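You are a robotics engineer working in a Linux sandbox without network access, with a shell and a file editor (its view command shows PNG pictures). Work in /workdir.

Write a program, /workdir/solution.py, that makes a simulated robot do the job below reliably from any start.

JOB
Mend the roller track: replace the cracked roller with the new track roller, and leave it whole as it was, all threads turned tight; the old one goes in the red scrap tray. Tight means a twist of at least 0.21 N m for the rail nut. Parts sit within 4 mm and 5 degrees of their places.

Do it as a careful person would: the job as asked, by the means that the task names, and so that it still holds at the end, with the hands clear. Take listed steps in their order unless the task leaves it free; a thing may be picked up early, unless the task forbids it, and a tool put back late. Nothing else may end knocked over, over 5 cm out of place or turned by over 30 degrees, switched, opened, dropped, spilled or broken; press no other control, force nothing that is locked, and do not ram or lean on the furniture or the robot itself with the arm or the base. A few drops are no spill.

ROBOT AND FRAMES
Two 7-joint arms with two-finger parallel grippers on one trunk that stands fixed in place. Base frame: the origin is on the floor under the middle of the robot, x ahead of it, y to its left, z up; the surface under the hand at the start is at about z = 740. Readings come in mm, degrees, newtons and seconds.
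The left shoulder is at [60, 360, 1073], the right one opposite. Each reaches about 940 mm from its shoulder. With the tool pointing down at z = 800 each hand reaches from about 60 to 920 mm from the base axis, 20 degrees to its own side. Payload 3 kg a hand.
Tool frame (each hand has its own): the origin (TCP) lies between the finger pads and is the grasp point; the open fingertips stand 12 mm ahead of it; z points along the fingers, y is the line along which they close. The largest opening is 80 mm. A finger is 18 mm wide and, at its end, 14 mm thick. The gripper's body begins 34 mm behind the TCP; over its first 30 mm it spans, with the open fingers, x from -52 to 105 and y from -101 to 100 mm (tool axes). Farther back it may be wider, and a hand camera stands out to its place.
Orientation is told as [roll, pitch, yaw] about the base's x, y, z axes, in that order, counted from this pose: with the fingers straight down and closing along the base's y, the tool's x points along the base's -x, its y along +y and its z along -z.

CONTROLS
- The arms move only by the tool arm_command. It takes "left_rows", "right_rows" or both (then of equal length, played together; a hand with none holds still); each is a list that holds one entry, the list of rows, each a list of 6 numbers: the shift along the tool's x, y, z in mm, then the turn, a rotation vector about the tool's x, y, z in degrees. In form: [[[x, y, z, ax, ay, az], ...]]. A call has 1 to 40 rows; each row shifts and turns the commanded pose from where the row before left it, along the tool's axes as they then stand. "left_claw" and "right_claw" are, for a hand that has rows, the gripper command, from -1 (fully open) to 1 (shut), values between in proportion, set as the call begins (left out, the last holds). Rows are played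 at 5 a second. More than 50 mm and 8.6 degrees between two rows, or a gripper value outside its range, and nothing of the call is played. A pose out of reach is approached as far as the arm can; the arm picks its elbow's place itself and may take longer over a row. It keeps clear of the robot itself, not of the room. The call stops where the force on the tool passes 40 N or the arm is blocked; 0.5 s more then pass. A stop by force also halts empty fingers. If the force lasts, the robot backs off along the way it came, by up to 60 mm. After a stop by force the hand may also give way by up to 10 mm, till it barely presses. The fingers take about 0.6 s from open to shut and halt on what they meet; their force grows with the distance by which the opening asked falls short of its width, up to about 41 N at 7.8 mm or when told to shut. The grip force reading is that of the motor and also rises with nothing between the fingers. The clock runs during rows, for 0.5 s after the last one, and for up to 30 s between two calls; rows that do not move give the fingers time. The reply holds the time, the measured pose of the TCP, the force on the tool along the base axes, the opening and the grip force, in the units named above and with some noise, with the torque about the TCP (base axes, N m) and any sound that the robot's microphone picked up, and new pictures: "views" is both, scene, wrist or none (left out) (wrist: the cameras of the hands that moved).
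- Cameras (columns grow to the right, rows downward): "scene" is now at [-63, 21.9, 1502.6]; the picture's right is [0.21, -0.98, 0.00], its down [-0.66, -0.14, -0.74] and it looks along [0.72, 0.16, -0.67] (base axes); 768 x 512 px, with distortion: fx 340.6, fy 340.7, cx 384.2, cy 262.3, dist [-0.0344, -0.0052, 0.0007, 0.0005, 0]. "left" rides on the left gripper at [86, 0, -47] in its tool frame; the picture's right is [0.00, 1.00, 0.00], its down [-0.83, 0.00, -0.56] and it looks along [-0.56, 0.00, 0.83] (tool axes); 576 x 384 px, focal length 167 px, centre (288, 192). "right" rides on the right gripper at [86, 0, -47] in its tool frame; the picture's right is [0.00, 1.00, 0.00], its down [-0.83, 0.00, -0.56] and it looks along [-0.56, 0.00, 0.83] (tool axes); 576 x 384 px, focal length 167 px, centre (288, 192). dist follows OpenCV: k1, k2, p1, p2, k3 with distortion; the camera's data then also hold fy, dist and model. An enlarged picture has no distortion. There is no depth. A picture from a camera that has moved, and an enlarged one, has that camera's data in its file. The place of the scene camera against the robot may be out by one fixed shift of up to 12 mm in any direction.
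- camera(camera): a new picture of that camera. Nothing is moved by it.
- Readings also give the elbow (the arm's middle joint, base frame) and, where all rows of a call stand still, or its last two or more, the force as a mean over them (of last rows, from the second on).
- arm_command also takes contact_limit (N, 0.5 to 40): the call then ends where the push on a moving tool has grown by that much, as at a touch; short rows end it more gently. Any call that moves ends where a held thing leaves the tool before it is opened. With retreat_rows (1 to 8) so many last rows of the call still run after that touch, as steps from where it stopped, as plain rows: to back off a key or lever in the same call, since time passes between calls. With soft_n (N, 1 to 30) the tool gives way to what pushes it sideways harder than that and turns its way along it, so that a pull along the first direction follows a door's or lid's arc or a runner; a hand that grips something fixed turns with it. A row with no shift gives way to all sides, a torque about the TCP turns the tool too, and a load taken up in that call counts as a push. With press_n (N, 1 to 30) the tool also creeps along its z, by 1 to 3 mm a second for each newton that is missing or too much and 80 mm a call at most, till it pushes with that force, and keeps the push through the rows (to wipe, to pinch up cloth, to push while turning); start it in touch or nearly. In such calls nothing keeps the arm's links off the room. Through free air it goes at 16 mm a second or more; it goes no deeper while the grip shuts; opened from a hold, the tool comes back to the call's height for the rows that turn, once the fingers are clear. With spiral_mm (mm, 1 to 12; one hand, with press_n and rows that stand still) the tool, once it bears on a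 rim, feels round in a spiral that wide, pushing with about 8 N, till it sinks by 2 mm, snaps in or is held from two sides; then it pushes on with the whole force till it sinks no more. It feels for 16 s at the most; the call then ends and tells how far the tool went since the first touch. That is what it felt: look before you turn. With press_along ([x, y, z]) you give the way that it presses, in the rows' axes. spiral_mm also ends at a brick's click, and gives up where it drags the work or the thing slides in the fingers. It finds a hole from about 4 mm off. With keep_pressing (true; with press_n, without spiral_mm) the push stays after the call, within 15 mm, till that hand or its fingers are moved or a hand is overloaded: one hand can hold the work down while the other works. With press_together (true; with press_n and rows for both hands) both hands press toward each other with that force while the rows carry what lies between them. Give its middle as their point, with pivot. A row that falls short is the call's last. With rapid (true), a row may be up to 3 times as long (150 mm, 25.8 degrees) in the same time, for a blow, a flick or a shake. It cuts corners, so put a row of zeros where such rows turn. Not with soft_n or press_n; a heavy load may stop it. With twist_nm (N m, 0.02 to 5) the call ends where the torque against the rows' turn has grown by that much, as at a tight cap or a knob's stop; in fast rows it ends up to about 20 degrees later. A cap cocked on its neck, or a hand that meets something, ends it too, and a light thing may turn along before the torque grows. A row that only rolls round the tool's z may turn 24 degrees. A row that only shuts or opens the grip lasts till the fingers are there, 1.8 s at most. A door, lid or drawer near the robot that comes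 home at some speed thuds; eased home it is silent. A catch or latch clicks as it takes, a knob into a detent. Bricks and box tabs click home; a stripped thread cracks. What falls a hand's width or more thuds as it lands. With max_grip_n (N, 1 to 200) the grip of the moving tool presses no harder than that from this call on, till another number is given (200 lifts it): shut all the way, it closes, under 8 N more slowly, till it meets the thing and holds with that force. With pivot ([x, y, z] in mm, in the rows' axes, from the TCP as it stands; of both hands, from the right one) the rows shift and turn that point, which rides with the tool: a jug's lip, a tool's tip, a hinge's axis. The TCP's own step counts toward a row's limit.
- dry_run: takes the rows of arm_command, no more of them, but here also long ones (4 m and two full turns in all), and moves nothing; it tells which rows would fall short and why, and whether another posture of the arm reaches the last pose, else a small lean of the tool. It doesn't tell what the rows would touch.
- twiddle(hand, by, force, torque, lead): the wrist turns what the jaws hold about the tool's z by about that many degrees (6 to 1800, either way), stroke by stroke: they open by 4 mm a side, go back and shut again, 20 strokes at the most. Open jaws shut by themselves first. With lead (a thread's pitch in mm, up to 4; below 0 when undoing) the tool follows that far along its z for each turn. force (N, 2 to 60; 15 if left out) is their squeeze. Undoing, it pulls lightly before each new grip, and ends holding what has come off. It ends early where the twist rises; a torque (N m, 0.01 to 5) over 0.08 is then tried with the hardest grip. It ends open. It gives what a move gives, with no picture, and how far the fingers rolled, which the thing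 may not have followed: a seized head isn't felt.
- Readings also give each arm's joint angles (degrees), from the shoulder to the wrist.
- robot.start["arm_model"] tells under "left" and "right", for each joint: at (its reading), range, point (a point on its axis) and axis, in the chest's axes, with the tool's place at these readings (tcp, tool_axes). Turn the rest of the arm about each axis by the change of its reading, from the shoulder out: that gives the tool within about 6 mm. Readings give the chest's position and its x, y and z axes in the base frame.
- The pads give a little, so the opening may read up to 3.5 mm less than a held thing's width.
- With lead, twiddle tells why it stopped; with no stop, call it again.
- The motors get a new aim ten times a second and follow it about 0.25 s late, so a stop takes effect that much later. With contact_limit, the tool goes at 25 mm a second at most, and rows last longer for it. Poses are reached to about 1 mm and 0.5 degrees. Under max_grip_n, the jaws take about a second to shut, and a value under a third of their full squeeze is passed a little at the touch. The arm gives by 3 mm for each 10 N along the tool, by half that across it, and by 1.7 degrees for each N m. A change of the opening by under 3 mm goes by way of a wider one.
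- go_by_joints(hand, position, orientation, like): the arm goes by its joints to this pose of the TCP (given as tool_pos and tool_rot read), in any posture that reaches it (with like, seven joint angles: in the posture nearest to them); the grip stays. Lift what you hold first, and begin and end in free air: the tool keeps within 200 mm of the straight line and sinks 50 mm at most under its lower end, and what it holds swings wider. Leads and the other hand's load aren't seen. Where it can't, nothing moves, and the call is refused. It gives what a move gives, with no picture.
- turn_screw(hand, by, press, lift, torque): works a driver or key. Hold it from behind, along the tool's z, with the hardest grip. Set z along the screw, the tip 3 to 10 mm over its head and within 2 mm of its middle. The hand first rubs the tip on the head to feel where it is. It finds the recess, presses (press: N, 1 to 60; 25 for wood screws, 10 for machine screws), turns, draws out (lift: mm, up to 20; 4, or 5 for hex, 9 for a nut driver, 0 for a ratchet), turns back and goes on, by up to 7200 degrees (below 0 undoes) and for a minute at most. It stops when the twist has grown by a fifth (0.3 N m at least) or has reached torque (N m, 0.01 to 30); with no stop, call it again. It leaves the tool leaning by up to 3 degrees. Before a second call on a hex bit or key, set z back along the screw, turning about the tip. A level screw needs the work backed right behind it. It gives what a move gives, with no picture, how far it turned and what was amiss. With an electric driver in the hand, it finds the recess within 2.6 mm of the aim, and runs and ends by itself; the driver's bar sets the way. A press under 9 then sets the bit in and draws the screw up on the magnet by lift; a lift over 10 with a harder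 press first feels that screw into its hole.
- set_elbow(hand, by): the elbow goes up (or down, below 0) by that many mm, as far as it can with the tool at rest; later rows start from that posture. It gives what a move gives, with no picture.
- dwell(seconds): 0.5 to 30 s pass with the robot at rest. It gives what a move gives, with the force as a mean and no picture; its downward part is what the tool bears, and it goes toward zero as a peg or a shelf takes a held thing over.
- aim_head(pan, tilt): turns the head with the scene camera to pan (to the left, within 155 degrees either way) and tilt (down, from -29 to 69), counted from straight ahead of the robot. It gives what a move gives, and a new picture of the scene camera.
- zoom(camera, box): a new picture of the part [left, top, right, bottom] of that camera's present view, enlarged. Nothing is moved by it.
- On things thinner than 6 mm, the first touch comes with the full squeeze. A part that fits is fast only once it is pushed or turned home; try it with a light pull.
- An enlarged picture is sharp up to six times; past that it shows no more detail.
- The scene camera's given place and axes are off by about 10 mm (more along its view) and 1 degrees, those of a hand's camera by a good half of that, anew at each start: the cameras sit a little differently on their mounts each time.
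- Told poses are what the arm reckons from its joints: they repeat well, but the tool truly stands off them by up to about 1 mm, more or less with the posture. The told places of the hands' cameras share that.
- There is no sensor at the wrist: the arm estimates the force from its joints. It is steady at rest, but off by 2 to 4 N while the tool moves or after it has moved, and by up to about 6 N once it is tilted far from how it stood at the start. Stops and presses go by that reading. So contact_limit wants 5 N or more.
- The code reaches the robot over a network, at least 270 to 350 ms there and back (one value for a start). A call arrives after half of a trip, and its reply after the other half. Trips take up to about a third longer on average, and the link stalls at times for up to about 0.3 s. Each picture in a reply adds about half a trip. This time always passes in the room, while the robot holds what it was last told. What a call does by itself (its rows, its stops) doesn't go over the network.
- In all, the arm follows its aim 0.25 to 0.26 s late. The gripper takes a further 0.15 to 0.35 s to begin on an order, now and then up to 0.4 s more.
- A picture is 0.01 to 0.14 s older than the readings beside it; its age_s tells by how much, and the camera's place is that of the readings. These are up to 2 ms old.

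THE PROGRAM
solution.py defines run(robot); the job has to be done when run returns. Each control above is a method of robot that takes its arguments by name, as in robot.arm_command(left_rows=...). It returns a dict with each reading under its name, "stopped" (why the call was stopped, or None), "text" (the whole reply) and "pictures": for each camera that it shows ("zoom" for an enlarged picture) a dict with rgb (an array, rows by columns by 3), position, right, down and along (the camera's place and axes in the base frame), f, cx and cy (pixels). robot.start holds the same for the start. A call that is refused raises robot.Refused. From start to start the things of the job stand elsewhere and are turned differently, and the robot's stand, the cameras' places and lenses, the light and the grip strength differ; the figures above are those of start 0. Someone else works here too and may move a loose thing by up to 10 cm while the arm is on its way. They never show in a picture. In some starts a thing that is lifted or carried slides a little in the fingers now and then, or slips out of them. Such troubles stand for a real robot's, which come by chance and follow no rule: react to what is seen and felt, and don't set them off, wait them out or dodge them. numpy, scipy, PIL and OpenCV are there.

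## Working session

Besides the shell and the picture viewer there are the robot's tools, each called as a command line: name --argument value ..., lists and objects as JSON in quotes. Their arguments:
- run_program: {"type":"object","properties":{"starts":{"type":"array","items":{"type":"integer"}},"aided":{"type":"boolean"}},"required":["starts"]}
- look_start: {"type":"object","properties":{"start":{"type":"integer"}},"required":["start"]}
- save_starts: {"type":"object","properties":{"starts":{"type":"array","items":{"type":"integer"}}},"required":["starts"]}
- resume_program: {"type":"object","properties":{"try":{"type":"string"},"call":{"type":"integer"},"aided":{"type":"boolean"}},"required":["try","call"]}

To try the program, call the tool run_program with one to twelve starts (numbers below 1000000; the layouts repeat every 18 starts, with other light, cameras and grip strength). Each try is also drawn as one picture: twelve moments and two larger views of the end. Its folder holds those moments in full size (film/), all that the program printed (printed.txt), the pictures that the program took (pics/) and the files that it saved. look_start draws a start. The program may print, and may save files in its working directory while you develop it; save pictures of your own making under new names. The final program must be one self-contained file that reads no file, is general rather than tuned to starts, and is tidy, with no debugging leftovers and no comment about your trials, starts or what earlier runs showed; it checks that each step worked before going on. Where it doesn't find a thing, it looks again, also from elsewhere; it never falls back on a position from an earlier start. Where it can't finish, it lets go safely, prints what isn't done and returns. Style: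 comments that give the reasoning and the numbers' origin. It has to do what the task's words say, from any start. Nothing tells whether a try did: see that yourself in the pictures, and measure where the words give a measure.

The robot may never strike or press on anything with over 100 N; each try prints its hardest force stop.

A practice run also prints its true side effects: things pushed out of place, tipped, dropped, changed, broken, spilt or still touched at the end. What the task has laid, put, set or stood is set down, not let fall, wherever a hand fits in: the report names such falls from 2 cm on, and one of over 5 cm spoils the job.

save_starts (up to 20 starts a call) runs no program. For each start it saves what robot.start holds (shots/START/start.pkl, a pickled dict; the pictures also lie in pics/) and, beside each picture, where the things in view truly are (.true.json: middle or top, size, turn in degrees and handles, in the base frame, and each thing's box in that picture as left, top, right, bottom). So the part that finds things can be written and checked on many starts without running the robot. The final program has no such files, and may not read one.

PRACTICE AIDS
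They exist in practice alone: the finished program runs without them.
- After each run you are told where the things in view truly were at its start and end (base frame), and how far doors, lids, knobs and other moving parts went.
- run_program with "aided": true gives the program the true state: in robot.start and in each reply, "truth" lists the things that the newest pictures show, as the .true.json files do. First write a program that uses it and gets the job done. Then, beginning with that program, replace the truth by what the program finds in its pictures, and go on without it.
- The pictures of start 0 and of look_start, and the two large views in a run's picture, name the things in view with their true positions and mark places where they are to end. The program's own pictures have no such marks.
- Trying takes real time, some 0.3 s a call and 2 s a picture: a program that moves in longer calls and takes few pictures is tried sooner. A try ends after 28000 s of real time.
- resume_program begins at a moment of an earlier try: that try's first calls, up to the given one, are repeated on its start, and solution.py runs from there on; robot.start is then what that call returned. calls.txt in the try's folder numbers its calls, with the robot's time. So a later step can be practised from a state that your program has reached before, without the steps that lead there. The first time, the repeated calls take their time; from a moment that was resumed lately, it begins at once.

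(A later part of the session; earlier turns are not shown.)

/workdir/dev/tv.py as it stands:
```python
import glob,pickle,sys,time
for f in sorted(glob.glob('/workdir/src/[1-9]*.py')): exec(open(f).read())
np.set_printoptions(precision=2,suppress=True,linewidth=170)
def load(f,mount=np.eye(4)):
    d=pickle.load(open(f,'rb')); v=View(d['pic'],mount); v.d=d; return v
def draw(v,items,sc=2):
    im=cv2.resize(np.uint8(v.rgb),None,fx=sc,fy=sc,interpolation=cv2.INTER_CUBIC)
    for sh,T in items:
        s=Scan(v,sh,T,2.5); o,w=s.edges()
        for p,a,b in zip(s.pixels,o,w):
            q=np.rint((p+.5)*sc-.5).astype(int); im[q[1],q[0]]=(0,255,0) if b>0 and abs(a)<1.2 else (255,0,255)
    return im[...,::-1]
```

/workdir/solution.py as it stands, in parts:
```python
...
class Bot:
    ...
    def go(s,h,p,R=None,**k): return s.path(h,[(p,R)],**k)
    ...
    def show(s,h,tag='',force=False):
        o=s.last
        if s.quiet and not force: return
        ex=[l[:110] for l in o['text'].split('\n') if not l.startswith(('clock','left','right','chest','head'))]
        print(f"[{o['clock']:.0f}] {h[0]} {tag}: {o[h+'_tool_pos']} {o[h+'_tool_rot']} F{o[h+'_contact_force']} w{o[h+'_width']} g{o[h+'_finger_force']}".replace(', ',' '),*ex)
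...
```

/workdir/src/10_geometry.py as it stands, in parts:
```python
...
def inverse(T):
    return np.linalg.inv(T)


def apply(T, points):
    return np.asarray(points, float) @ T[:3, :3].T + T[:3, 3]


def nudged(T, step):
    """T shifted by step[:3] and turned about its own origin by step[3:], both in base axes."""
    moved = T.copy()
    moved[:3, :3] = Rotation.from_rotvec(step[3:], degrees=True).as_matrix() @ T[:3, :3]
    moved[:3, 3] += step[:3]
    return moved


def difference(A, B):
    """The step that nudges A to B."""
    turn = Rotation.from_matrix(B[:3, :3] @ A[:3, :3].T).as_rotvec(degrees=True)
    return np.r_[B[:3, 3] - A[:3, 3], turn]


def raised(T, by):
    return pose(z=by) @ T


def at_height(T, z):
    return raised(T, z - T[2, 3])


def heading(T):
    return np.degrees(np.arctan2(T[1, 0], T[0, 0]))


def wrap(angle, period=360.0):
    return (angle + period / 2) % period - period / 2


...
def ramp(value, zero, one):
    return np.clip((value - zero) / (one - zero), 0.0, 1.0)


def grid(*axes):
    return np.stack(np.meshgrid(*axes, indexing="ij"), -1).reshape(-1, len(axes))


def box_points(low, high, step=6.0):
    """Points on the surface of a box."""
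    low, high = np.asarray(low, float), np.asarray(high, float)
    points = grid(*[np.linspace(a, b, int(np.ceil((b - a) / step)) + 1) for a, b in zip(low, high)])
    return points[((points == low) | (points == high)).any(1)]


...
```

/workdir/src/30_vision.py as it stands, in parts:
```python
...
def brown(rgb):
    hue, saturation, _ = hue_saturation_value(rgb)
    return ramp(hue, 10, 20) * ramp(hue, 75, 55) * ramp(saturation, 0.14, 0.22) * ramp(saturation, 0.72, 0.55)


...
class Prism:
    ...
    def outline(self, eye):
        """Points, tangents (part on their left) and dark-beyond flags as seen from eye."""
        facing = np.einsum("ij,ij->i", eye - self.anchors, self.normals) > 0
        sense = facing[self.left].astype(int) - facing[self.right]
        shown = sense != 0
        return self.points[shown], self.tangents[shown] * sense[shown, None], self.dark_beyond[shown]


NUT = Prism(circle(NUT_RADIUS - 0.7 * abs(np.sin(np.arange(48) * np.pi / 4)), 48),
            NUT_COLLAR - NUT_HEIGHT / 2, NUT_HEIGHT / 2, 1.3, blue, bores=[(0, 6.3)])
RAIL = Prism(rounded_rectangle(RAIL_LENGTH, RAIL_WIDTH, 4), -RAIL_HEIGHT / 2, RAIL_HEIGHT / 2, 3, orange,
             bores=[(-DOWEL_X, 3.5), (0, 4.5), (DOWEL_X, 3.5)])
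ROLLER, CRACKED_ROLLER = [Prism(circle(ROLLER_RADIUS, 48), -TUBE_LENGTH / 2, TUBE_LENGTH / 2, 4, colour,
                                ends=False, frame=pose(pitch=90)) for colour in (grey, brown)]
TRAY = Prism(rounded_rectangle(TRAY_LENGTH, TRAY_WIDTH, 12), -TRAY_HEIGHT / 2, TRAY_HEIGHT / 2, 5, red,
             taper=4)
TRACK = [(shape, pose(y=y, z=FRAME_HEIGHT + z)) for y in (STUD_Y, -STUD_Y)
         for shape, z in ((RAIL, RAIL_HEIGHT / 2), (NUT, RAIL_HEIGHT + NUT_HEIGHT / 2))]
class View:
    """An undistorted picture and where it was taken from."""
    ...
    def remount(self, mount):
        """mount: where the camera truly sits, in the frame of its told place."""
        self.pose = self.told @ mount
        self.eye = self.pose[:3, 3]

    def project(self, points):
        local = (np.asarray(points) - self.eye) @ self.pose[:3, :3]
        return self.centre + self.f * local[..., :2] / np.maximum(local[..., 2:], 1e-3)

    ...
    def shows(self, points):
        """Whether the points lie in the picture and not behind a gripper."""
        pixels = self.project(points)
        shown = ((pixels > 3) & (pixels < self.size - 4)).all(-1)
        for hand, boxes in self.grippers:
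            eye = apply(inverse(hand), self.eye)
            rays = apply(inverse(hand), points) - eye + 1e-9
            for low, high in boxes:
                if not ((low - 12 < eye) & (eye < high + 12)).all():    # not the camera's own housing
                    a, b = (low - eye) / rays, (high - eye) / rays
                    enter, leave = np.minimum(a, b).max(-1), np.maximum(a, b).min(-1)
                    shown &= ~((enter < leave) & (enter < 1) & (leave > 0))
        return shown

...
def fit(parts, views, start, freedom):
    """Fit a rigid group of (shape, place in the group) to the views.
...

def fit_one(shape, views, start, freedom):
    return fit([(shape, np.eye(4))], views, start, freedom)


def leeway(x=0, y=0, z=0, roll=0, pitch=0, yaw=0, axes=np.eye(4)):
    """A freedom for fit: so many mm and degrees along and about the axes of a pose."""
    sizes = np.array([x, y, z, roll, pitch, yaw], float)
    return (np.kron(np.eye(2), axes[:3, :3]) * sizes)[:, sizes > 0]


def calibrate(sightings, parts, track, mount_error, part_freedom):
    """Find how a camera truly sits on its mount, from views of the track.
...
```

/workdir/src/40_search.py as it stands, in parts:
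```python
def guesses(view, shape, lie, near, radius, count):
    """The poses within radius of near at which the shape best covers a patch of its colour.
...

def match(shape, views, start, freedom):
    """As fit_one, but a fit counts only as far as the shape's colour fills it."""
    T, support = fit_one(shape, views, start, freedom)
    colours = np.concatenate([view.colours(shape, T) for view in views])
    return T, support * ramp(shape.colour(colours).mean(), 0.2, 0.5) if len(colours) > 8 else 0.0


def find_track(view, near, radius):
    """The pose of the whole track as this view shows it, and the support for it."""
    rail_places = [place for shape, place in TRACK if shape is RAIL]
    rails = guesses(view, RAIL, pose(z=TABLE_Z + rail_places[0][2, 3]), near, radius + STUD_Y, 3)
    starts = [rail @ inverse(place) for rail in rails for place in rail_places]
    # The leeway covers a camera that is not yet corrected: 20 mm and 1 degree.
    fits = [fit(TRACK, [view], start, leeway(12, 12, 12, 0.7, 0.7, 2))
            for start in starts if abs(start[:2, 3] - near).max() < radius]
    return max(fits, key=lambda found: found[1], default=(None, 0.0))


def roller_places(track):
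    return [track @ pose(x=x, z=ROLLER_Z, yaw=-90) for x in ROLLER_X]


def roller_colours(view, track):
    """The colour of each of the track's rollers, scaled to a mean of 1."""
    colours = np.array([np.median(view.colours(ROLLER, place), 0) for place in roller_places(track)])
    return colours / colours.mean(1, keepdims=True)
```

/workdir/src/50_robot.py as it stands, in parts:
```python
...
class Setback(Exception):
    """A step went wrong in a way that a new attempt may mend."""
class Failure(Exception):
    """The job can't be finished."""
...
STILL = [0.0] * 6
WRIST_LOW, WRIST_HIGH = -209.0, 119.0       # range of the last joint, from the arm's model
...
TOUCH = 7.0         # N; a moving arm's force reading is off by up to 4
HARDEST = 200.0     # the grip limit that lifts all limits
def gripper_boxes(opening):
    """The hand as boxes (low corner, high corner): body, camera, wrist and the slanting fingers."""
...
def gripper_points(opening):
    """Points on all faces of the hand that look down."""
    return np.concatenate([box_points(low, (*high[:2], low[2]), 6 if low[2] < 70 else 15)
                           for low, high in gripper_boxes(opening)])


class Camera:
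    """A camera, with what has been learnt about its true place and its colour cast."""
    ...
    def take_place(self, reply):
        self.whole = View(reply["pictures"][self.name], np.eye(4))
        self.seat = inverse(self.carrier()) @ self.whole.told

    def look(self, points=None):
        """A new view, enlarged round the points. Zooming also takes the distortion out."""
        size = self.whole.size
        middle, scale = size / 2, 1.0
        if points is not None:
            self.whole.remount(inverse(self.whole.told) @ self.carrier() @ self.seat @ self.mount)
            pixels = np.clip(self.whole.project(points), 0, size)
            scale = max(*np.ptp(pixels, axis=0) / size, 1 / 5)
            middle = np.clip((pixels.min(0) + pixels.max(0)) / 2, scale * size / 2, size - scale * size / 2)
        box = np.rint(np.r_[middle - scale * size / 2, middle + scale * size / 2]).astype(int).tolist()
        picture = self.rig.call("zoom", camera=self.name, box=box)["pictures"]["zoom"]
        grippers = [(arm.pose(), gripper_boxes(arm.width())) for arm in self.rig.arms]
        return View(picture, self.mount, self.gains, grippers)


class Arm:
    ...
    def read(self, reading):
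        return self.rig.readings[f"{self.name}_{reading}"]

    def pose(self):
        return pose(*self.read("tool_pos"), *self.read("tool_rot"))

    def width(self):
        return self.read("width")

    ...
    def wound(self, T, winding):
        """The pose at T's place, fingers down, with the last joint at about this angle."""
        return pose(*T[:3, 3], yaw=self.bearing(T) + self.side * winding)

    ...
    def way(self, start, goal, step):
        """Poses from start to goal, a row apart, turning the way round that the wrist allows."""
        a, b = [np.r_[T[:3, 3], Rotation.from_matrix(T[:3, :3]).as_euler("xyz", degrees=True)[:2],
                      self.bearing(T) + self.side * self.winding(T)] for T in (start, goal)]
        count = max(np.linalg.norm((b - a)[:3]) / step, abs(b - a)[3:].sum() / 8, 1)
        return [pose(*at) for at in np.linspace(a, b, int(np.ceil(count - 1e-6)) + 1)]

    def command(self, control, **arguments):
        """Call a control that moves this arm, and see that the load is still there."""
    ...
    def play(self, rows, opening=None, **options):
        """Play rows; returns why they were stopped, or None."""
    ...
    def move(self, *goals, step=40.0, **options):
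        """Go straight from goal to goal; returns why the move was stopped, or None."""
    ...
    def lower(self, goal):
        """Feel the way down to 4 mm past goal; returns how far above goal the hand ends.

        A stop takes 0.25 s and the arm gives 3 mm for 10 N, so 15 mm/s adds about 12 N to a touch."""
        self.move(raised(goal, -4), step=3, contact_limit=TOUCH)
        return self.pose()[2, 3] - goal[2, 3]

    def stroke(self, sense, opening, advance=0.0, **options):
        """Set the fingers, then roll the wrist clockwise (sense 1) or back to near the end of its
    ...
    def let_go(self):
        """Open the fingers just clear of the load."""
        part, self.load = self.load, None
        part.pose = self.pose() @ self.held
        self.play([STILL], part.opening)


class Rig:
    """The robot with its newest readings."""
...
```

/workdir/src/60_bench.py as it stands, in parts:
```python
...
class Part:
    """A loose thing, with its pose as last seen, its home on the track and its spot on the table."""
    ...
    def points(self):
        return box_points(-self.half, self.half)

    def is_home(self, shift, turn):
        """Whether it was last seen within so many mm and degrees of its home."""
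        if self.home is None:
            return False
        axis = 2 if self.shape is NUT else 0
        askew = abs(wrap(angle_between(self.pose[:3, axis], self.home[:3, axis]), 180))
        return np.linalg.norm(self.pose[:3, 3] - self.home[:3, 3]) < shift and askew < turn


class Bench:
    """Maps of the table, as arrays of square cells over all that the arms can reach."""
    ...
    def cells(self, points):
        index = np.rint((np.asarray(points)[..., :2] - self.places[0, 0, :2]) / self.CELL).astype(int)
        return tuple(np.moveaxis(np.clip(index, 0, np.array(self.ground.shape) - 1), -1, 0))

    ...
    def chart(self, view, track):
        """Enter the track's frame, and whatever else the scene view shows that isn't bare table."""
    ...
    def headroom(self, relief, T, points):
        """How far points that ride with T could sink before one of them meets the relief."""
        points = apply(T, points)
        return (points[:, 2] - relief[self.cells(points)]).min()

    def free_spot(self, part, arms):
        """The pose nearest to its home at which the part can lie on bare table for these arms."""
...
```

```bash
cd /workdir && python3 - <<'EOF'
p='/workdir/src/30_vision.py'; s=open(p).read()
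s=s.replace("shown &= ~((enter < leave) & (enter < 1) & (leave > 0))","shown &= ~((enter < leave) & (leave > 0) & (leave < 1))")
s=s.replace("not behind a gripper.","not behind a gripper or its load.")
open(p,'w').write(s)
p='/workdir/src/40_search.py'; s=open(p).read()
a=s.index('def match'); b=s.index('def find_track')
s=s[:a]+'''def match(shape, views, start, freedom):
    """Fit one shape. A poor fit may have caught a wrong edge, and is begun again a little aside.
    Its support counts only as far as the shape's colour fills the outline."""
    T, support = start, 0.0
    for step in (np.zeros(6), *1.5 * freedom.T[:2], *-1.5 * freedom.T[:2]):
        if support < 0.8:
            found = fit([(shape, np.eye(4))], views, nudged(start, step), freedom)
            T, support = found if found[1] > support + 0.03 else (T, support)
    colours = np.concatenate([view.colours(shape, T) for view in views])
    return T, support * ramp(shape.colour(colours).mean(), 0.2, 0.5) if len(colours) > 8 else 0.0


'''+s[b:]
open(p,'w').write(s)
p='/workdir/src/30_vision.py'; s=open(p).read()
a=s.index('def fit_one'); b=s.index('def leeway'); s=s[:a]+s[b:]
open(p,'w').write(s)
p='/workdir/src/50_robot.py'; s=open(p).read()
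s=s.replace('''        grippers = [(arm.pose(), gripper_boxes(arm.width())) for arm in self.rig.arms]
''','''        grippers = [(arm.pose(), gripper_boxes(arm.width())) for arm in self.rig.arms]
        grippers += [(arm.pose() @ arm.held, [(-arm.load.half, arm.load.half)])
                     for arm in self.rig.arms if arm.load and not at_load]
''').replace("def look(self, points=None):","def look(self, points=None, at_load=False):")
open(p,'w').write(s)
p='/workdir/src/60_bench.py'; s=open(p).read()
s=s.replace('''        return box_points(-self.half, self.half)
''','''        if self.is_roller:
            return np.r_[self.shape.points[::7], box_points((-self.half[0], -4, -4), (self.half[0], 4, 4))]
        return box_points(-self.half, self.half)
''')
open(p,'w').write(s)
EOF
cat > src/70_handling.py <<'EOF'
# --------------------------------------------------------------------------------------------
# Handling: finding, gripping, carrying and setting down any of the parts.
# --------------------------------------------------------------------------------------------

class Handler:
    SURE = 0.6      # support above which a fit is taken for the part; look-alikes stay under it

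    def __init__(self, robot):
        self.rig, self.bench = Rig(robot), Bench()

    def travel(self, arm, goal, opening=None):
        """Go to goal, or to just above what is in the way there. A load is carried low."""
        points = gripper_points(max(arm.width(), opening or 0))
        if arm.load:
            points = np.r_[points, apply(arm.held, arm.load.points())]
        relief, start, routes = self.bench.relief(arm.load, 12), arm.aim, []
        # Close to something tall, the hand may have to shift before it turns, or to go round it.
        inward = pose(*(0.35 * (start[:2, 3] + goal[:2, 3]) + 0.3 * arm.shoulder))
        for turn_at in (None, start, goal, inward):
            corners = [start, goal] if turn_at is None else [start, placed(start, turn_at), placed(goal, turn_at), goal]
            path = [at_height(start, 0)]
            for corner in corners[1:]:
                path += arm.way(path[-1], at_height(corner, 0), 15)[1:]
            floor = np.array([10 - self.bench.headroom(relief, T, points) for T in path])
            routes.append((floor.max() + len(path), path, floor))
        _, path, floor = min(routes, key=lambda route: route[0])
        heights = ndimage.maximum_filter1d(floor, 3)
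        heights = np.minimum(np.maximum.accumulate(heights), np.maximum.accumulate(heights[::-1])[::-1])
        if not arm.load:
            heights = np.maximum(heights, np.linspace(start[2, 3], goal[2, 3], len(path)))
        goals = [at_height(T, z) for T, z in zip(path + [goal], [*heights, max(floor[-1], goal[2, 3])])]
        stopped = arm.move(*goals, step=20 if arm.load else 40, opening=opening)
        if stopped:
            raise Setback(f"the {arm.name} arm was stopped on its way: {stopped}")

    def confirm(self, part, camera, guess):
        """Look closely at a guess, and take it as the part's pose if the part is there."""
        view = camera.look(part.corners(guess, 25))
        freedom = leeway(4, 4, 2, yaw=12) if part.shape is NUT else leeway(6, 4, 2, pitch=0.7, yaw=2, axes=guess)
        T, support = match(part.shape, [view], guess, freedom)
        twins = [other for other in self.bench.parts if other.shape is part.shape and other is not part]
        if support < self.SURE or any((abs(apply(inverse(twin.pose), T[:3, 3])) < twin.half).all() for twin in twins):
            return False
        part.pose = part.settled(T)
        return True

    def spot(self, part, camera, near, radius):
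        """Search a camera's whole view for the part."""
        view, found = camera.look(), []
        for lie in part.lies():
            for guess in guesses(view, part.shape, lie, near, radius, 8):
                found.append(match(part.shape, [view], guess, leeway(8, 5, 2, yaw=3, axes=guess)))
        found.sort(key=lambda fitted: -fitted[1])
        others = [other for other in self.bench.parts if other is not part and other.shape is not TRAY]
        free = [T for T, support in found if support > 0.3
                and not any((abs(apply(inverse(other.pose), T[:3, 3])) < other.half).all() for other in others)]
        return any(self.confirm(part, camera, T) for T in free[:3])

    def search(self, part, arm):
        """Find a part that isn't where it was: from above, then from the head, then all over the table."""
        print(f"Looking for the {part.name}.")
        self.travel(arm, at_height(arm.wound(arm.aim, arm.winding(arm.aim)), TABLE_Z + 210), opening=80)
        if self.spot(part, arm.camera, arm.aim[:2, 3], 250):
            return
        self.travel(arm, arm.aside)
        if self.spot(part, self.rig.scene, (600, 150), 650):
            return
        for x, y in ((400, 500), (600, 450), (650, 200), (600, -50), (400, 0), (400, 250)):
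            self.travel(arm, arm.wound(pose(x, arm.side * y, TABLE_Z + 230), 0))
            if self.spot(part, arm.camera, arm.aim[:2, 3], 300):
                return
        raise Failure(f"the {part.name} is nowhere to be seen")

    def inspect(self, part, arm):
        """Bring the hand's camera over the part and measure where it lies now."""
        for _ in range(5):
            before = part.pose
            self.travel(arm, raised(self.bench.grasp(part, arm), 60), opening=part.opening)
            if not self.confirm(part, arm.camera, before):
                self.search(part, arm)
            elif np.linalg.norm(part.pose[:3, 3] - before[:3, 3]) < 10:
                return
        raise Setback(f"the {part.name} doesn't stay where it is seen")

    def pick(self, part, arm):
        """Close the fingers on a part, wherever it is now."""
        self.inspect(part, arm)
        grasp = self.bench.grasp(part, arm)
        arm.move(at_height(grasp, arm.aim[2, 3]), raised(grasp, 2 * part.half[2] + 5), step=15)
        if arm.move(grasp, step=4, contact_limit=TOUCH + 2) and arm.pose()[2, 3] > grasp[2, 3] + 3:
            raise Setback(f"the fingers met something on their way to the {part.name}")
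        arm.play([STILL] * 4, opening=0, max_grip_n=HARDEST)
        if abs(arm.width() - part.width) > 4:       # the pads give by up to 3.5 mm
            arm.play([STILL], part.opening)
            raise Setback(f"the fingers missed the {part.name}")
        arm.load, arm.held = part, pose(apply(inverse(arm.pose()), part.pose[:3, 3])[0], 0, -part.grip_height)
        self.check_hold(arm)

    def check_hold(self, arm):
        """Measure how the load sits in the fingers. The pads only let it slide and turn between them."""
        part = arm.load
        arm.command("dwell", seconds=0.5)
        hand = arm.pose()
        start = hand @ arm.held
        # A roller's ends are out of sight of the hand that holds it.
        cameras = [arm.camera, self.rig.scene] if part.is_roller else [arm.camera]
        views = [camera.look(part.corners(start, 15), at_load=True) for camera in cameras]
        freedom = leeway(4, 0.5, 3, 0.3, 3, 12 if part.shape is NUT else 0.3, axes=hand)[:, [0, 4, 2, 1, 3, 5]]
        T, support = match(part.shape, views, start, freedom)
        if support > 0.4:
            x, _, z = apply(inverse(hand), T[:3, 3])
            up = hand[:3, :3].T @ T[:3, 2]
            arm.held = pose(x, 0, z, pitch=np.degrees(np.arctan2(up[0], up[2])))
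        part.pose = hand @ arm.held

    def lift(self, arm, by):
        """Draw the load straight up; returns whether it came freely."""
        return not arm.move(raised(arm.aim, by), step=3, contact_limit=2 * TOUCH)

    def present(self, arm, goal, above):
        """Hold the load so many mm above goal; returns the hand's pose that puts it at goal."""
        self.travel(arm, raised(goal, above) @ inverse(arm.held))
        self.check_hold(arm)
        seat = goal @ inverse(arm.held)
        arm.move(at_height(seat, max(arm.aim[2, 3], seat[2, 3] + above)), raised(seat, above), step=8)
        return seat

    def release(self, arm):
        arm.let_go()
        arm.move(raised(arm.aim, 45), step=12)

    def set_down(self, arm, goal):
        """Lower the load till something bears it at goal, and let go."""
        seat = self.present(arm, goal, 10)
        if arm.lower(seat) > 3 and arm.lower(seat) > 3:
            self.lift(arm, 15)
            raise Setback(f"something is in the way of the {arm.load.name}")
        self.release(arm)

    def park(self, arm):
        self.set_down(arm, arm.load.spot)


EOF
cat > src/80_job.py <<'EOF'
# --------------------------------------------------------------------------------------------
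# The job.
# --------------------------------------------------------------------------------------------

class Job(Handler):
    def survey(self):
        """Find the track, correct the cameras on it, find the rest and choose where to lay things."""
        rig, bench = self.rig, self.bench
        for arm in rig.arms:
            arm.move(at_height(arm.aim, arm.aside[2, 3]), arm.aside, opening=80)
        rough = self.sight_track()
        close_up = rig.scene.look(apply(rough, grid((-190, 190), (-170, 170), (0, 110))))
        track = self.gauge_track(rough)
        self.correct(rig.scene, close_up, track, (10, 1.0))
        rig.right.move(rig.right.wound(track @ pose(-130, -130, 250), 0))
        self.correct(rig.right.camera, rig.right.camera.look(), track, (5, 0.6))
        rig.right.move(rig.right.aside)

        tints = roller_colours(close_up, track) * rig.scene.gains
        worn = brown(100 * tints)
        if (worn > 0.5).sum() != 1:
            raise Setback("no single roller stands out as the cracked one")
        places = roller_places(track)
        slot = places.pop(worn.argmax())
        self.cracked = Part("cracked roller", CRACKED_ROLLER, slot)
        self.new, self.tray = Part("new roller", ROLLER, slot), Part("scrap tray", TRAY)
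        self.rails, self.nuts = [[Part(f"{'left' if place[1, 3] > 0 else 'right'} {name}", shape, track @ place)
                                  for shape, place in TRACK if shape is kind]
                                 for name, kind in (("rail", RAIL), ("nut", NUT))]
        bench.parts = [*self.rails, *self.nuts, self.cracked, *[Part("roller", ROLLER, place) for place in places]]
        for part in (self.new, self.tray):
            if not self.spot(part, rig.scene, track[:2, 3], 600):
                bench.chart(rig.scene.look(), track)
                self.search(part, rig.left)
                self.travel(rig.left, rig.left.aside)
            bench.parts.append(part)
        bench.chart(rig.scene.look(), track)
        self.cracked.spot = bench.free_spot(self.cracked, rig.arms)
        for part in self.rails + self.nuts:
            part.spot = bench.free_spot(part, [rig.left])

    def sight_track(self):
        """The track's rough pose by the scene camera; the head turns if it doesn't show."""
        for pan in (None, 0, 40, -40):
            if pan is not None:
                self.rig.scene.take_place(self.rig.call("aim_head", pan=pan, tilt=45))
            track, support = find_track(self.rig.scene.look(), (650, 50), 500)
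            if support > 0.5:
                return pose(*track[:2, 3], TABLE_Z, yaw=wrap(heading(track), 180))
        raise Failure("the track is nowhere to be seen")

    def gauge_track(self, track):
        """Measure the track with the left hand's camera. Views from opposite sides tell the
        camera's own error from the track's place; two from afar come first, then close ones."""
        arm, sightings = self.rig.left, []
        for stations in (((0, 240, 45), (0, 240, -135)),
                         ((STUD_Y, 150, -135), (STUD_Y, 150, 45), (-STUD_Y, 150, 80), (-STUD_Y, 150, -100))):
            for y, z, winding in stations:
                arm.move(arm.wound(track @ pose(0, y, z), winding))
                view = arm.camera.look()
                seen, support = (fit(TRACK, [view], track, leeway(4, 4, 4, 0.5, 0.5, 1)) if y else
                                 find_track(view, track[:2, 3], 100))
                if support < 0.4:
                    raise Setback("the left hand's camera doesn't make out the track")
                sightings.append((view, seen))
            arm.camera.mount, poses = calibrate(sightings, TRACK, track, (5, 0.6), leeway(20, 20, yaw=3))
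            left_rail, left_nut, right_rail, right_nut = poses
            dx, dy = left_nut[:2, 3] - right_nut[:2, 3]
            yaws = heading(left_rail), heading(right_rail), np.degrees(np.arctan2(-dx, dy))
            track = pose(*(left_nut[:2, 3] + right_nut[:2, 3]) / 2, TABLE_Z, yaw=np.mean(yaws))
        arm.camera.gains /= np.median(roller_colours(sightings[0][0], track), 0)
        arm.move(raised(arm.aim, 100), arm.aside)
        return track

    @staticmethod
    def correct(camera, view, track, mount_error):
        """Correct a camera's place by the measured track, and its colours by the grey rollers."""
        seen, support = find_track(view, track[:2, 3], 100)
        if support < 0.5:
            raise Setback(f"the {camera.name} camera doesn't make out the track")
        camera.mount, _ = calibrate([(view, seen)], TRACK, track, mount_error, leeway())
        camera.gains /= np.median(roller_colours(view, track), 0)

    def take_off_nut(self, nut):
        arm = self.rig.left
        if not arm.load:
            self.inspect(nut, arm)
            if nut.is_home(THREAD_LENGTH + 4, 15):
                self.unscrew(nut)
            else:
                self.pick(nut, arm)
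        self.park(arm)

    def straddle(self, nut, winding):
        """Set the open fingers round a nut on its stud, with the wrist's axis along the stud."""
        arm = self.rig.left
        grasp = arm.wound(at_height(nut.home, max(nut.pose[2, 3], nut.home[2, 3]) + nut.grip_height), winding)
        self.travel(arm, grasp, nut.opening)
        if arm.move(grasp, step=4, contact_limit=TOUCH + 2) and arm.pose()[2, 3] > grasp[2, 3] + 3:
            raise Setback(f"the fingers met something on their way to the {nut.name}")

    def unscrew(self, nut):
        """Turn a nut off its thread and lift it clear of the stud."""
        arm = self.rig.left
        self.straddle(nut, WRIST_LOW + 35)
        to_go = 360 * (nut.home[2, 3] + THREAD_LENGTH + 0.5 - nut.pose[2, 3]) / THREAD_PITCH
        for _ in range(14):
            to_go -= arm.stroke(-1, 0, THREAD_PITCH, max_grip_n=HARDEST)[0]
            if abs(arm.width() - nut.width) > 4:
                raise Setback(f"the fingers have lost the {nut.name}")
            if to_go < 0:
                on_stud = arm.aim
                arm.load, arm.held = nut, pose(z=-nut.grip_height)
                if not arm.move(raised(on_stud, 6), step=1.5, contact_limit=TOUCH) and self.lift(arm, 12):
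                    return
                arm.load = None
                arm.move(on_stud, opening=nut.opening)
            arm.stroke(1, nut.opening)
        raise Setback(f"the {nut.name} doesn't come off")

    def take_off(self, part):
        """Lift a rail or the cracked roller out of the track and lay it on the table."""
        arm = self.rig.left
        if not arm.load:
            self.pick(part, arm)
        if part.is_home(4, 3) and not self.lift(arm, 15 if part.is_roller else STUD_TOP - FRAME_HEIGHT + 4):
            arm.lower(part.home @ inverse(arm.held))
            self.release(arm)
            raise Setback(f"the {part.name} sticks")
        self.park(arm)

    def scrap(self, roller):
        """Lay the cracked roller in the tray with the right hand."""
        arm, tray = self.rig.right, self.tray
        if not arm.load:
            self.travel(self.rig.left, self.rig.left.aside)
            self.pick(roller, arm)
        for _ in range(3):
            bed = tray.pose @ pose(z=TRAY_FLOOR + ROLLER_RADIUS - TRAY_HEIGHT / 2)
            bed = min((bed, bed @ pose(yaw=180)), key=lambda T: abs(arm.winding(T) + 45))
            before = tray.pose
            self.travel(arm, bed @ inverse(arm.held))
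            if not self.confirm(tray, self.rig.scene, before):
                self.travel(arm, at_height(placed(arm.aim, roller.spot), TABLE_Z))
                if not self.spot(tray, self.rig.scene, before[:2, 3], 300):
                    raise Setback("the scrap tray is out of sight")
            elif abs(difference(before, tray.pose)).max() < 8:
                self.set_down(arm, bed)
                break
        self.travel(arm, raised(arm.aim, 60))
        if arm.load or not self.confirm(roller, arm.camera, bed):
            raise Setback("the cracked roller isn't seen in the tray")
        self.travel(arm, arm.aside)

    def put_back(self, part):
        """Fit the new roller or a rail, and see that it sits."""
        arm = self.rig.left
        if not arm.load:
            self.pick(part, arm)
        seat = self.present(arm, part.home, 15 if part.is_roller else STUD_TOP - FRAME_HEIGHT + 6)
        hover = arm.aim
        proud = arm.lower(seat)
        for _ in range(5):
            if proud < 2:
                break
            if part.is_roller:
                arm.play([STILL] * 3, press_n=7, spiral_mm=6)
            elif proud > DOWEL_TOP - FRAME_HEIGHT + 10:     # on the stud's tip, or on the step to its shank
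                arm.play([STILL] * 3, press_n=8, spiral_mm=4 if proud > SHANK_TOP - FRAME_HEIGHT + 8 else 2)
            else:                                           # on the dowels: swing about the stud
                arm.play([[0, 0, 0, 0, 0, turn] for turn in [0.4] * 7 + [-0.4] * 14 + [0.4] * 7], press_n=6)
            proud = arm.pose()[2, 3] - seat[2, 3]
        self.check_hold(arm)
        if not part.is_home(3.5, 1.5):
            self.lift(arm, hover[2, 3] - arm.aim[2, 3])
            raise Setback(f"the {part.name} doesn't go home")
        self.release(arm)
        self.inspect(part, arm)
        if not part.is_home(3.5, 1.5):
            raise Setback(f"the {part.name} doesn't sit")

    def screw_on(self, nut):
        arm = self.rig.left
        if not arm.load:
            self.inspect(nut, arm)
        if arm.load or not nut.is_home(THREAD_LENGTH + 4, 15):
            self.set_on_stud(nut)
        self.straddle(nut, WRIST_HIGH - 35)
        for _ in range(12):
            if arm.stroke(1, 0, THREAD_PITCH, max_grip_n=15, twist_nm=0.2)[1]:
                break
            arm.stroke(-1, nut.opening)
        for torque in (0.35, 0.28):
            arm.command("twiddle", hand=arm.name, by=180, force=20, torque=torque, lead=THREAD_PITCH)
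        arm.move(raised(arm.aim, 30), opening=nut.opening)
        nut.pose = nut.home
        self.inspect(nut, arm)

    def set_on_stud(self, nut):
        arm = self.rig.left
        if not arm.load:
            self.pick(nut, arm)
        seat = self.present(arm, arm.wound(raised(nut.home, THREAD_LENGTH), 45), NUT_HEIGHT / 2 + 5)
        if arm.lower(seat) > 3:
            arm.play([STILL] * 3, press_n=6, spiral_mm=3)
        self.check_hold(arm)
        if not nut.is_home(THREAD_LENGTH + 3, 10):
            self.lift(arm, 15)
            raise Setback(f"the {nut.name} doesn't go on its stud")
        self.release(arm)
        self.inspect(nut, arm)

    def steps(self):
        """The steps in their order. The parts are only known once the first is done."""
        yield "find the parts", self.survey, ()
        for nut in self.nuts:
            yield f"take off the {nut.name}", self.take_off_nut, (nut,)
        for part in (*self.rails, self.cracked):
            yield f"take off the {part.name}", self.take_off, (part,)
        yield "lay the cracked roller in the tray", self.scrap, (self.cracked,)
        for part in (self.new, *self.rails):
            yield f"fit the {part.name}", self.put_back, (part,)
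        for nut in self.nuts:
            yield f"screw the {nut.name} tight", self.screw_on, (nut,)

    def work(self):
        for name, step, arguments in self.steps():
            print(f"Next: {name}.")
            for _ in range(5):
                try:
                    step(*arguments)
                    break
                except Setback as setback:
                    print(f"Setback: {setback}.")
            else:
                raise Failure(f"couldn't {name}")
        self.travel(self.rig.left, self.rig.left.aside)


def run(robot):
    job = Job(robot)
    try:
        job.work()
        print("The track is mended.")
    except Failure as failure:
        print(f"Not done: {failure}.")
EOF
python3 - <<'EOF'
p='/workdir/src/10_geometry.py'; s=open(p).read()
s=s.replace('''def heading(T):''','''def placed(T, at):
    """T shifted to the place of another pose."""
    return pose(*(at[:3, 3] - T[:3, 3])) @ T


def heading(T):''')
open(p,'w').write(s)
p='/workdir/src/60_bench.py'; s=open(p).read()
s=s.replace('''    def is_home(self''','''    def lies(self):
        """The ways in which it can lie, as poses but for place and heading."""
        return [pose(z=TABLE_Z + self.half[2])]

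    def settled(self, T):
        """A measured pose without its noise in height and tilt, if it is all but flat on the table."""
        for lie in self.lies():
            flat = pose(*T[:2, 3], yaw=heading(T)) @ lie
            if abs(difference(flat, T)).max() < 3:
                return flat
        return T

    def is_home(self''')
open(p,'w').write(s)
EOF
cat > dev/debug.py <<'EOF'


# ---- development only: logs and pictures ----
import pickle, time, builtins
_log = open("log.txt", "w"); _state = dict(n=0, clock=0, truth=None, pic=0, job=None)
np.set_printoptions(precision=1, suppress=True, linewidth=200)
def log(*a):
    builtins.print("[%d %.0f]" % (_state["n"], _state["clock"]), *a, file=_log, flush=True)
def print(*a):
    log("##", *a)
    if not str(a[0]).startswith("Next"): builtins.print("[%d %.0fs]" % (_state["n"], _state["clock"]), *a)
def six(T): return np.r_[T[:3, 3], Rotation.from_matrix(T[:3, :3]).as_euler("xyz", degrees=True)]
_call = Rig.call
def call(self, control, **k):
    r = _call(self, control, **k)
    _state["n"] += 1; _state["clock"] = self.readings["clock"]
    if control == "zoom":
        _state["truth"] = r.get("truth"); _state["raw"] = r["pictures"]["zoom"]
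        return r
    h = "right" if "right_rows" in k or k.get("hand") == "right" else "left"
    o = self.readings
    ex = [l[:160] for l in r["text"].split("\n") if not l.startswith(("clock", "left_", "right_", "chest", "head", "truth"))]
    log(h[0], control[:7], {a: (len(b[0]) if a.endswith("rows") else round(b, 2) if isinstance(b, float) else b) for a, b in k.items()},
        *[o[h + x] for x in ("_tool_pos", "_tool_rot", "_contact_force", "_width", "_finger_force")], "tz", o[h + "_wrist_torque"][2], "j7", o[h + "_joint angles"][6], *ex)
    return r
Rig.call = call
_look = Camera.look
def look(self, *a, **k):
    v = _look(self, *a, **k)
    v.tag = "v%03d_%s" % (_state["n"], self.name)
    pic = dict(_state["raw"]); cv2.imwrite(v.tag + ".png", pic.pop("rgb")[..., ::-1])
    pickle.dump(dict(pic=pic, mount=self.mount, gains=self.gains, grippers=v.grippers, truth=_state["truth"]), open(v.tag + ".pkl", "wb"))
    return v
Camera.look = look
_NAMES = {NUT: "rail nut", RAIL: "guide rail", ROLLER: "track roller", CRACKED_ROLLER: "cracked roller", TRAY: "red scrap tray"}
_match = match
def match(shape, views, start, freedom):
    T, s = _match(shape, views, start, freedom)
    c = [t for t in _state["truth"] or [] if t["name"] == _NAMES[shape] and "centre" in t]
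    tr = ""
    if c:
        t = min(c, key=lambda t: np.linalg.norm(T[:3, 3] - t["centre"])); tr = "TRUE %s yaw %s tilt %s" % (t["centre"], t["yaw"], t["tilt"])
    if s > 0.25 or len(views[0].grippers) and views[0].f > 200:
        log("   match", _NAMES[shape], [v.tag for v in views], "%.2f" % s, six(T), "from", six(start), tr)
    return T, s
_check = Handler.check_hold
def check_hold(self, arm, *a, **k):
    r = _check(self, arm, *a, **k); log("   held", arm.load.name, six(arm.held)[[0, 2, 4]]); return r
Handler.check_hold = check_hold
_survey = Job.survey
def survey(self):
    try:
        _survey(self)
    finally:
        for c in (self.rig.scene, self.rig.left.camera, self.rig.right.camera): log("mount", c.name, difference(np.eye(4), c.mount), c.gains * 100)
        b = self.bench; r = b.relief(None, 0)
        for p in b.parts:
            log("part", p.name, six(p.pose), None if p.spot is None else six(p.spot))
        im = cv2.applyColorMap(np.uint8(np.clip((r - TABLE_Z) * 2, 0, 255)), cv2.COLORMAP_JET)
        for p in b.parts:
            if p.spot is not None: im[b.cells(apply(p.spot, p.points()))] = 255
        cv2.imwrite("map.png", im[::-1, ::-1])
Job.survey = survey
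EOF
cat > dev/build.sh <<'EOF'
#!/bin/sh
# usage: dev/build.sh [extra dev files...]   (none = the final program)
cd /workdir && cat src/[0-9]*.py "$@" > solution.py && python3 -m py_compile solution.py && wc -l solution.py
EOF
cat > dev/only_survey.py <<'EOF'
def run(robot):
    j = Job(robot); j.survey(); print("surveyed")
EOF
chmod +x dev/build.sh; dev/build.sh dev/debug.py dev/only_survey.py; python3 -c "import solution"
```

```text
1294 solution.py
```

run_program --starts '[5]' --aided true

```text
start 5: the program ran to its end; ended at 66 s after 25 calls; force stops 0; side effects: none; picture: runs/015_start5/film.png
truly, at the start (base frame, mm): track roller middle [628.0, 150.0, 785.0], turned -90.0 degrees; track roller middle [733.0, 332.0, 765.0], turned -5.0 degrees; track roller middle [778.0, 150.0, 785.0], turned -90.0 degrees; track roller middle [853.0, 150.0, 785.0], turned -90.0 degrees; guide rail middle [740.0, 265.0, 810.0], turned -90.0 degrees; guide rail middle [740.0, 35.0, 810.0], turned -90.0 degrees; rail nut middle [740.0, 265.0, 839.0], turned -90.0 degrees; rail nut middle [740.0, 35.0, 839.0], turned -90.0 degrees; cracked roller middle [703.0, 150.0, 785.0], turned -90.0 degrees; red scrap tray top [740.0, -220.0, 745.0], turned -90.0 degrees; red scrap tray middle [740.0, -220.0, 760.0], turned -90.0 degrees; roller rest middle [660.0, 470.0, 749.0], turned -90.0 degrees
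truly, at the end (base frame, mm): track roller middle [628.0, 150.0, 785.0], turned -90.0 degrees; track roller middle [733.0, 332.0, 765.0], turned -5.0 degrees; track roller middle [778.0, 150.0, 785.0], turned -90.0 degrees; track roller middle [853.0, 150.0, 785.0], turned -90.0 degrees; guide rail middle [740.0, 265.0, 810.0], turned -90.0 degrees; guide rail middle [740.0, 35.0, 810.0], turned -90.0 degrees; rail nut middle [740.0, 265.0, 839.0], turned -90.0 degrees; rail nut middle [740.0, 35.0, 839.0], turned -90.0 degrees; cracked roller middle [703.0, 150.0, 785.0], turned -90.0 degrees; red scrap tray top [740.0, -220.0, 745.0], turned -90.0 degrees
[25 60s] surveyed
```

```bash
cd /workdir && cut -c1-220 runs/015_start5/log.txt | grep -v arm_com
```

```text
[21 60]    match track roller ['v021_scene'] 0.40 [ 219.2 -303.7  765.     0.     0.   -52.6] from [ 211.8 -312.1  765.     0.     0.   -52.8] TRUE [628.0, 150.0, 785.0] yaw -90.0 tilt 0
[21 60]    match track roller ['v021_scene'] 0.83 [801.3 146.5 764.5   0.    0.   89.5] from [805.8 155.9 765.    0.    0.   85.4] TRUE [778.0, 150.0, 785.0] yaw -90.0 tilt 0
[21 60]    match track roller ['v021_scene'] 0.87 [646.6 145.6 764.2   0.    0.  -90.1] from [655.8 161.9 765.    0.    0.  -90. ] TRUE [628.0, 150.0, 785.0] yaw -90.0 tilt 0
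[21 60]    match track roller ['v021_scene'] 0.61 [1001.2  434.7  765.6    0.     0.    16.5] from [991.8 413.9 765.    0.    0.   16.3] TRUE [733.0, 332.0, 765.0] yaw -5.0 tilt 0
[21 60]    match track roller ['v021_scene'] 0.48 [980.  350.7 763.9   0.    0.   13.4] from [991.8 341.9 765.    0.    0.   11. ] TRUE [853.0, 150.0, 785.0] yaw -90.0 tilt 0
[21 60]    match track roller ['v021_scene'] 0.82 [881.2 146.7 764.3   0.    0.  -90.1] from [883.8 149.9 765.    0.    0.  -90. ] TRUE [853.0, 150.0, 785.0] yaw -90.0 tilt 0
[21 60]    match track roller ['v021_scene'] 0.41 [703.7 338.4 764.6   0.    0.   14.9] from [709.8 341.9 765.    0.    0.   11. ] TRUE [733.0, 332.0, 765.0] yaw -5.0 tilt 0
[21 60]    match track roller ['v021_scene'] 0.47 [838.  144.3 764.3   0.    0.  -56.1] from [847.8 149.9 765.    0.    0.  -58.1] TRUE [853.0, 150.0, 785.0] yaw -90.0 tilt 0
[22 60]    match track roller ['v022_scene'] 0.81 [884.9 151.3 760.7  -0.   -0.1 -90.1] from [881.2 146.7 764.3   0.    0.  -90.1] TRUE [853.0, 150.0, 785.0] yaw -90.0 tilt 0
[23 60]    match red scrap tray ['v023_scene'] 0.84 [ 738.8 -219.   759.3    0.     0.     0.7] from [ 757.8 -222.1  760.     0.     0.    -1.1] 
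[23 60]    match red scrap tray ['v023_scene'] 0.06 [ 635.3 -300.4  761.3    0.     0.    52.6] from [ 631.8 -288.1  760.     0.     0.    55.8] 
[23 60]    match red scrap tray ['v023_scene'] 0.08 [ 752.8 -298.8  761.     0.     0.    51.7] from [ 751.8 -288.1  760.     0.     0.    55.8] 
[23 60]    match red scrap tray ['v023_scene'] 0.06 [ 597.6 -183.6  759.6    0.     0.   -48.2] from [ 601.8 -180.1  760.     0.     0.   -47.3] 
[24 60]    match red scrap tray ['v024_scene'] 0.84 [ 728.4 -215.5  770.7   -0.     1.2   -0.2] from [ 738.8 -219.   759.3    0.     0.     0.7] 
[25 60] mount scene [-1.5 -9.5 11.2 -0.7  0.   0. ] [ 87.4 100.9 115.3]
[25 60] mount left [-4.  -1.   0.6 -0.1  0.1  0.5] [ 88.3 100.1 114.5]
[25 60] mount right [ 2.3 -0.5  4.4  0.1  0.2  0.5] [ 84.9 103.1 116.5]
[25 60] part left rail [739.8 264.9 810.    0.    0.    0. ] [777. 542. 760.   0.   0. -60.]
[25 60] part right rail [739.8  34.9 810.    0.    0.    0. ] [561. -79. 760.   0.   0.   0.]
[25 60] part left nut [739.8 264.9 839.    0.    0.    0. ] [561. 371. 749.   0.   0. -30.]
[25 60] part right nut [739.8  34.9 839.    0.    0.    0. ] [ 516. -169.  749.    0.    0.  -30.]
[25 60] part cracked roller [702.3 149.9 785.    0.    0.  -90. ] [489. 146. 765.   0.   0. -90.]
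[25 60] part roller [627.3 149.8 785.    0.    0.  -90. ] None
[25 60] part roller [777.3 149.9 785.    0.    0.  -90. ] None
[25 60] part roller [852.3 149.9 785.    0.    0.  -90. ] None
[25 60] part new roller [884.9 151.3 760.7  -0.   -0.1 -90.1] None
[25 60] part scrap tray [ 728.4 -215.5  770.7   -0.     1.2   -0.2] None
[25 60] ## surveyed
```

View /workdir/runs/015_start5/map.png

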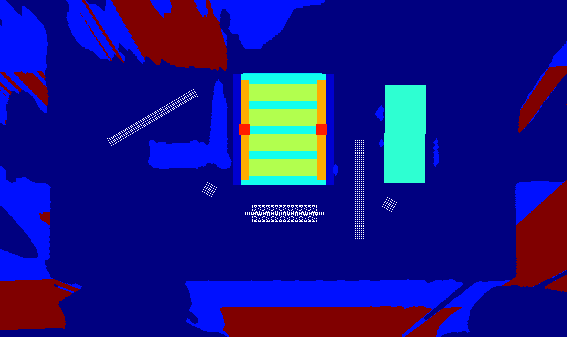

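```bash
cd /workdir && cat >> dev/tv.py <<'EOF'
def lv(run,n):
    f=glob.glob(f'/workdir/runs/{run}/v{n:03d}_*.pkl')[0]; d=pickle.load(open(f,'rb')); d['pic']['rgb']=cv2.imread(f[:-3]+'png')[...,::-1]
    v=View(d['pic'],d['mount'],d['gains'],d['grippers']); v.d=d; return v
def wire(im,v,T,lo,hi,sc,col=(0,255,255)):
    c=grid(*zip(lo,hi)); p=np.rint((v.project(apply(T,c))+.5)*sc-.5).astype(int)
    for i in range(8):
        for j in range(i):
            if (c[i]!=c[j]).sum()==1: cv2.line(im,tuple(map(int,p[i])),tuple(map(int,p[j])),col,1)
EOF
ls runs/015_start5/*.png; cat > dev/t7.py <<'EOF'
exec(open('/workdir/dev/tv.py').read())
M=lv('015_start5',21).d['mount']; v=lv('015_start5',4); v.remount(M)
T=pose(740,150,740)
im=np.ascontiguousarray(draw(v,[],2))
for y in(115,-115): wire(im,v,T,(-150,y-11,0),(150,y+11,50),2)
wire(im,v,T,(-150,-104,0),(-130,104,15),2,(255,0,255)); wire(im,v,T,(-130,-150,0),(130,150,0.1),2,(0,255,0))
cv2.imwrite('dev/v.png',im[200:900,200:1400])
EOF
python3 dev/t7.py
```

```text
runs/015_start5/film.png
runs/015_start5/map.png
runs/015_start5/v003_scene.png
runs/015_start5/v004_scene.png
runs/015_start5/v006_left.png
runs/015_start5/v008_left.png
runs/015_start5/v010_left.png
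runs/015_start5/v012_left.png
runs/015_start5/v014_left.png
runs/015_start5/v016_left.png
runs/015_start5/v019_right.png
runs/015_start5/v021_scene.png
runs/015_start5/v022_scene.png
runs/015_start5/v023_scene.png
runs/015_start5/v024_scene.png
runs/015_start5/v025_scene.png
```

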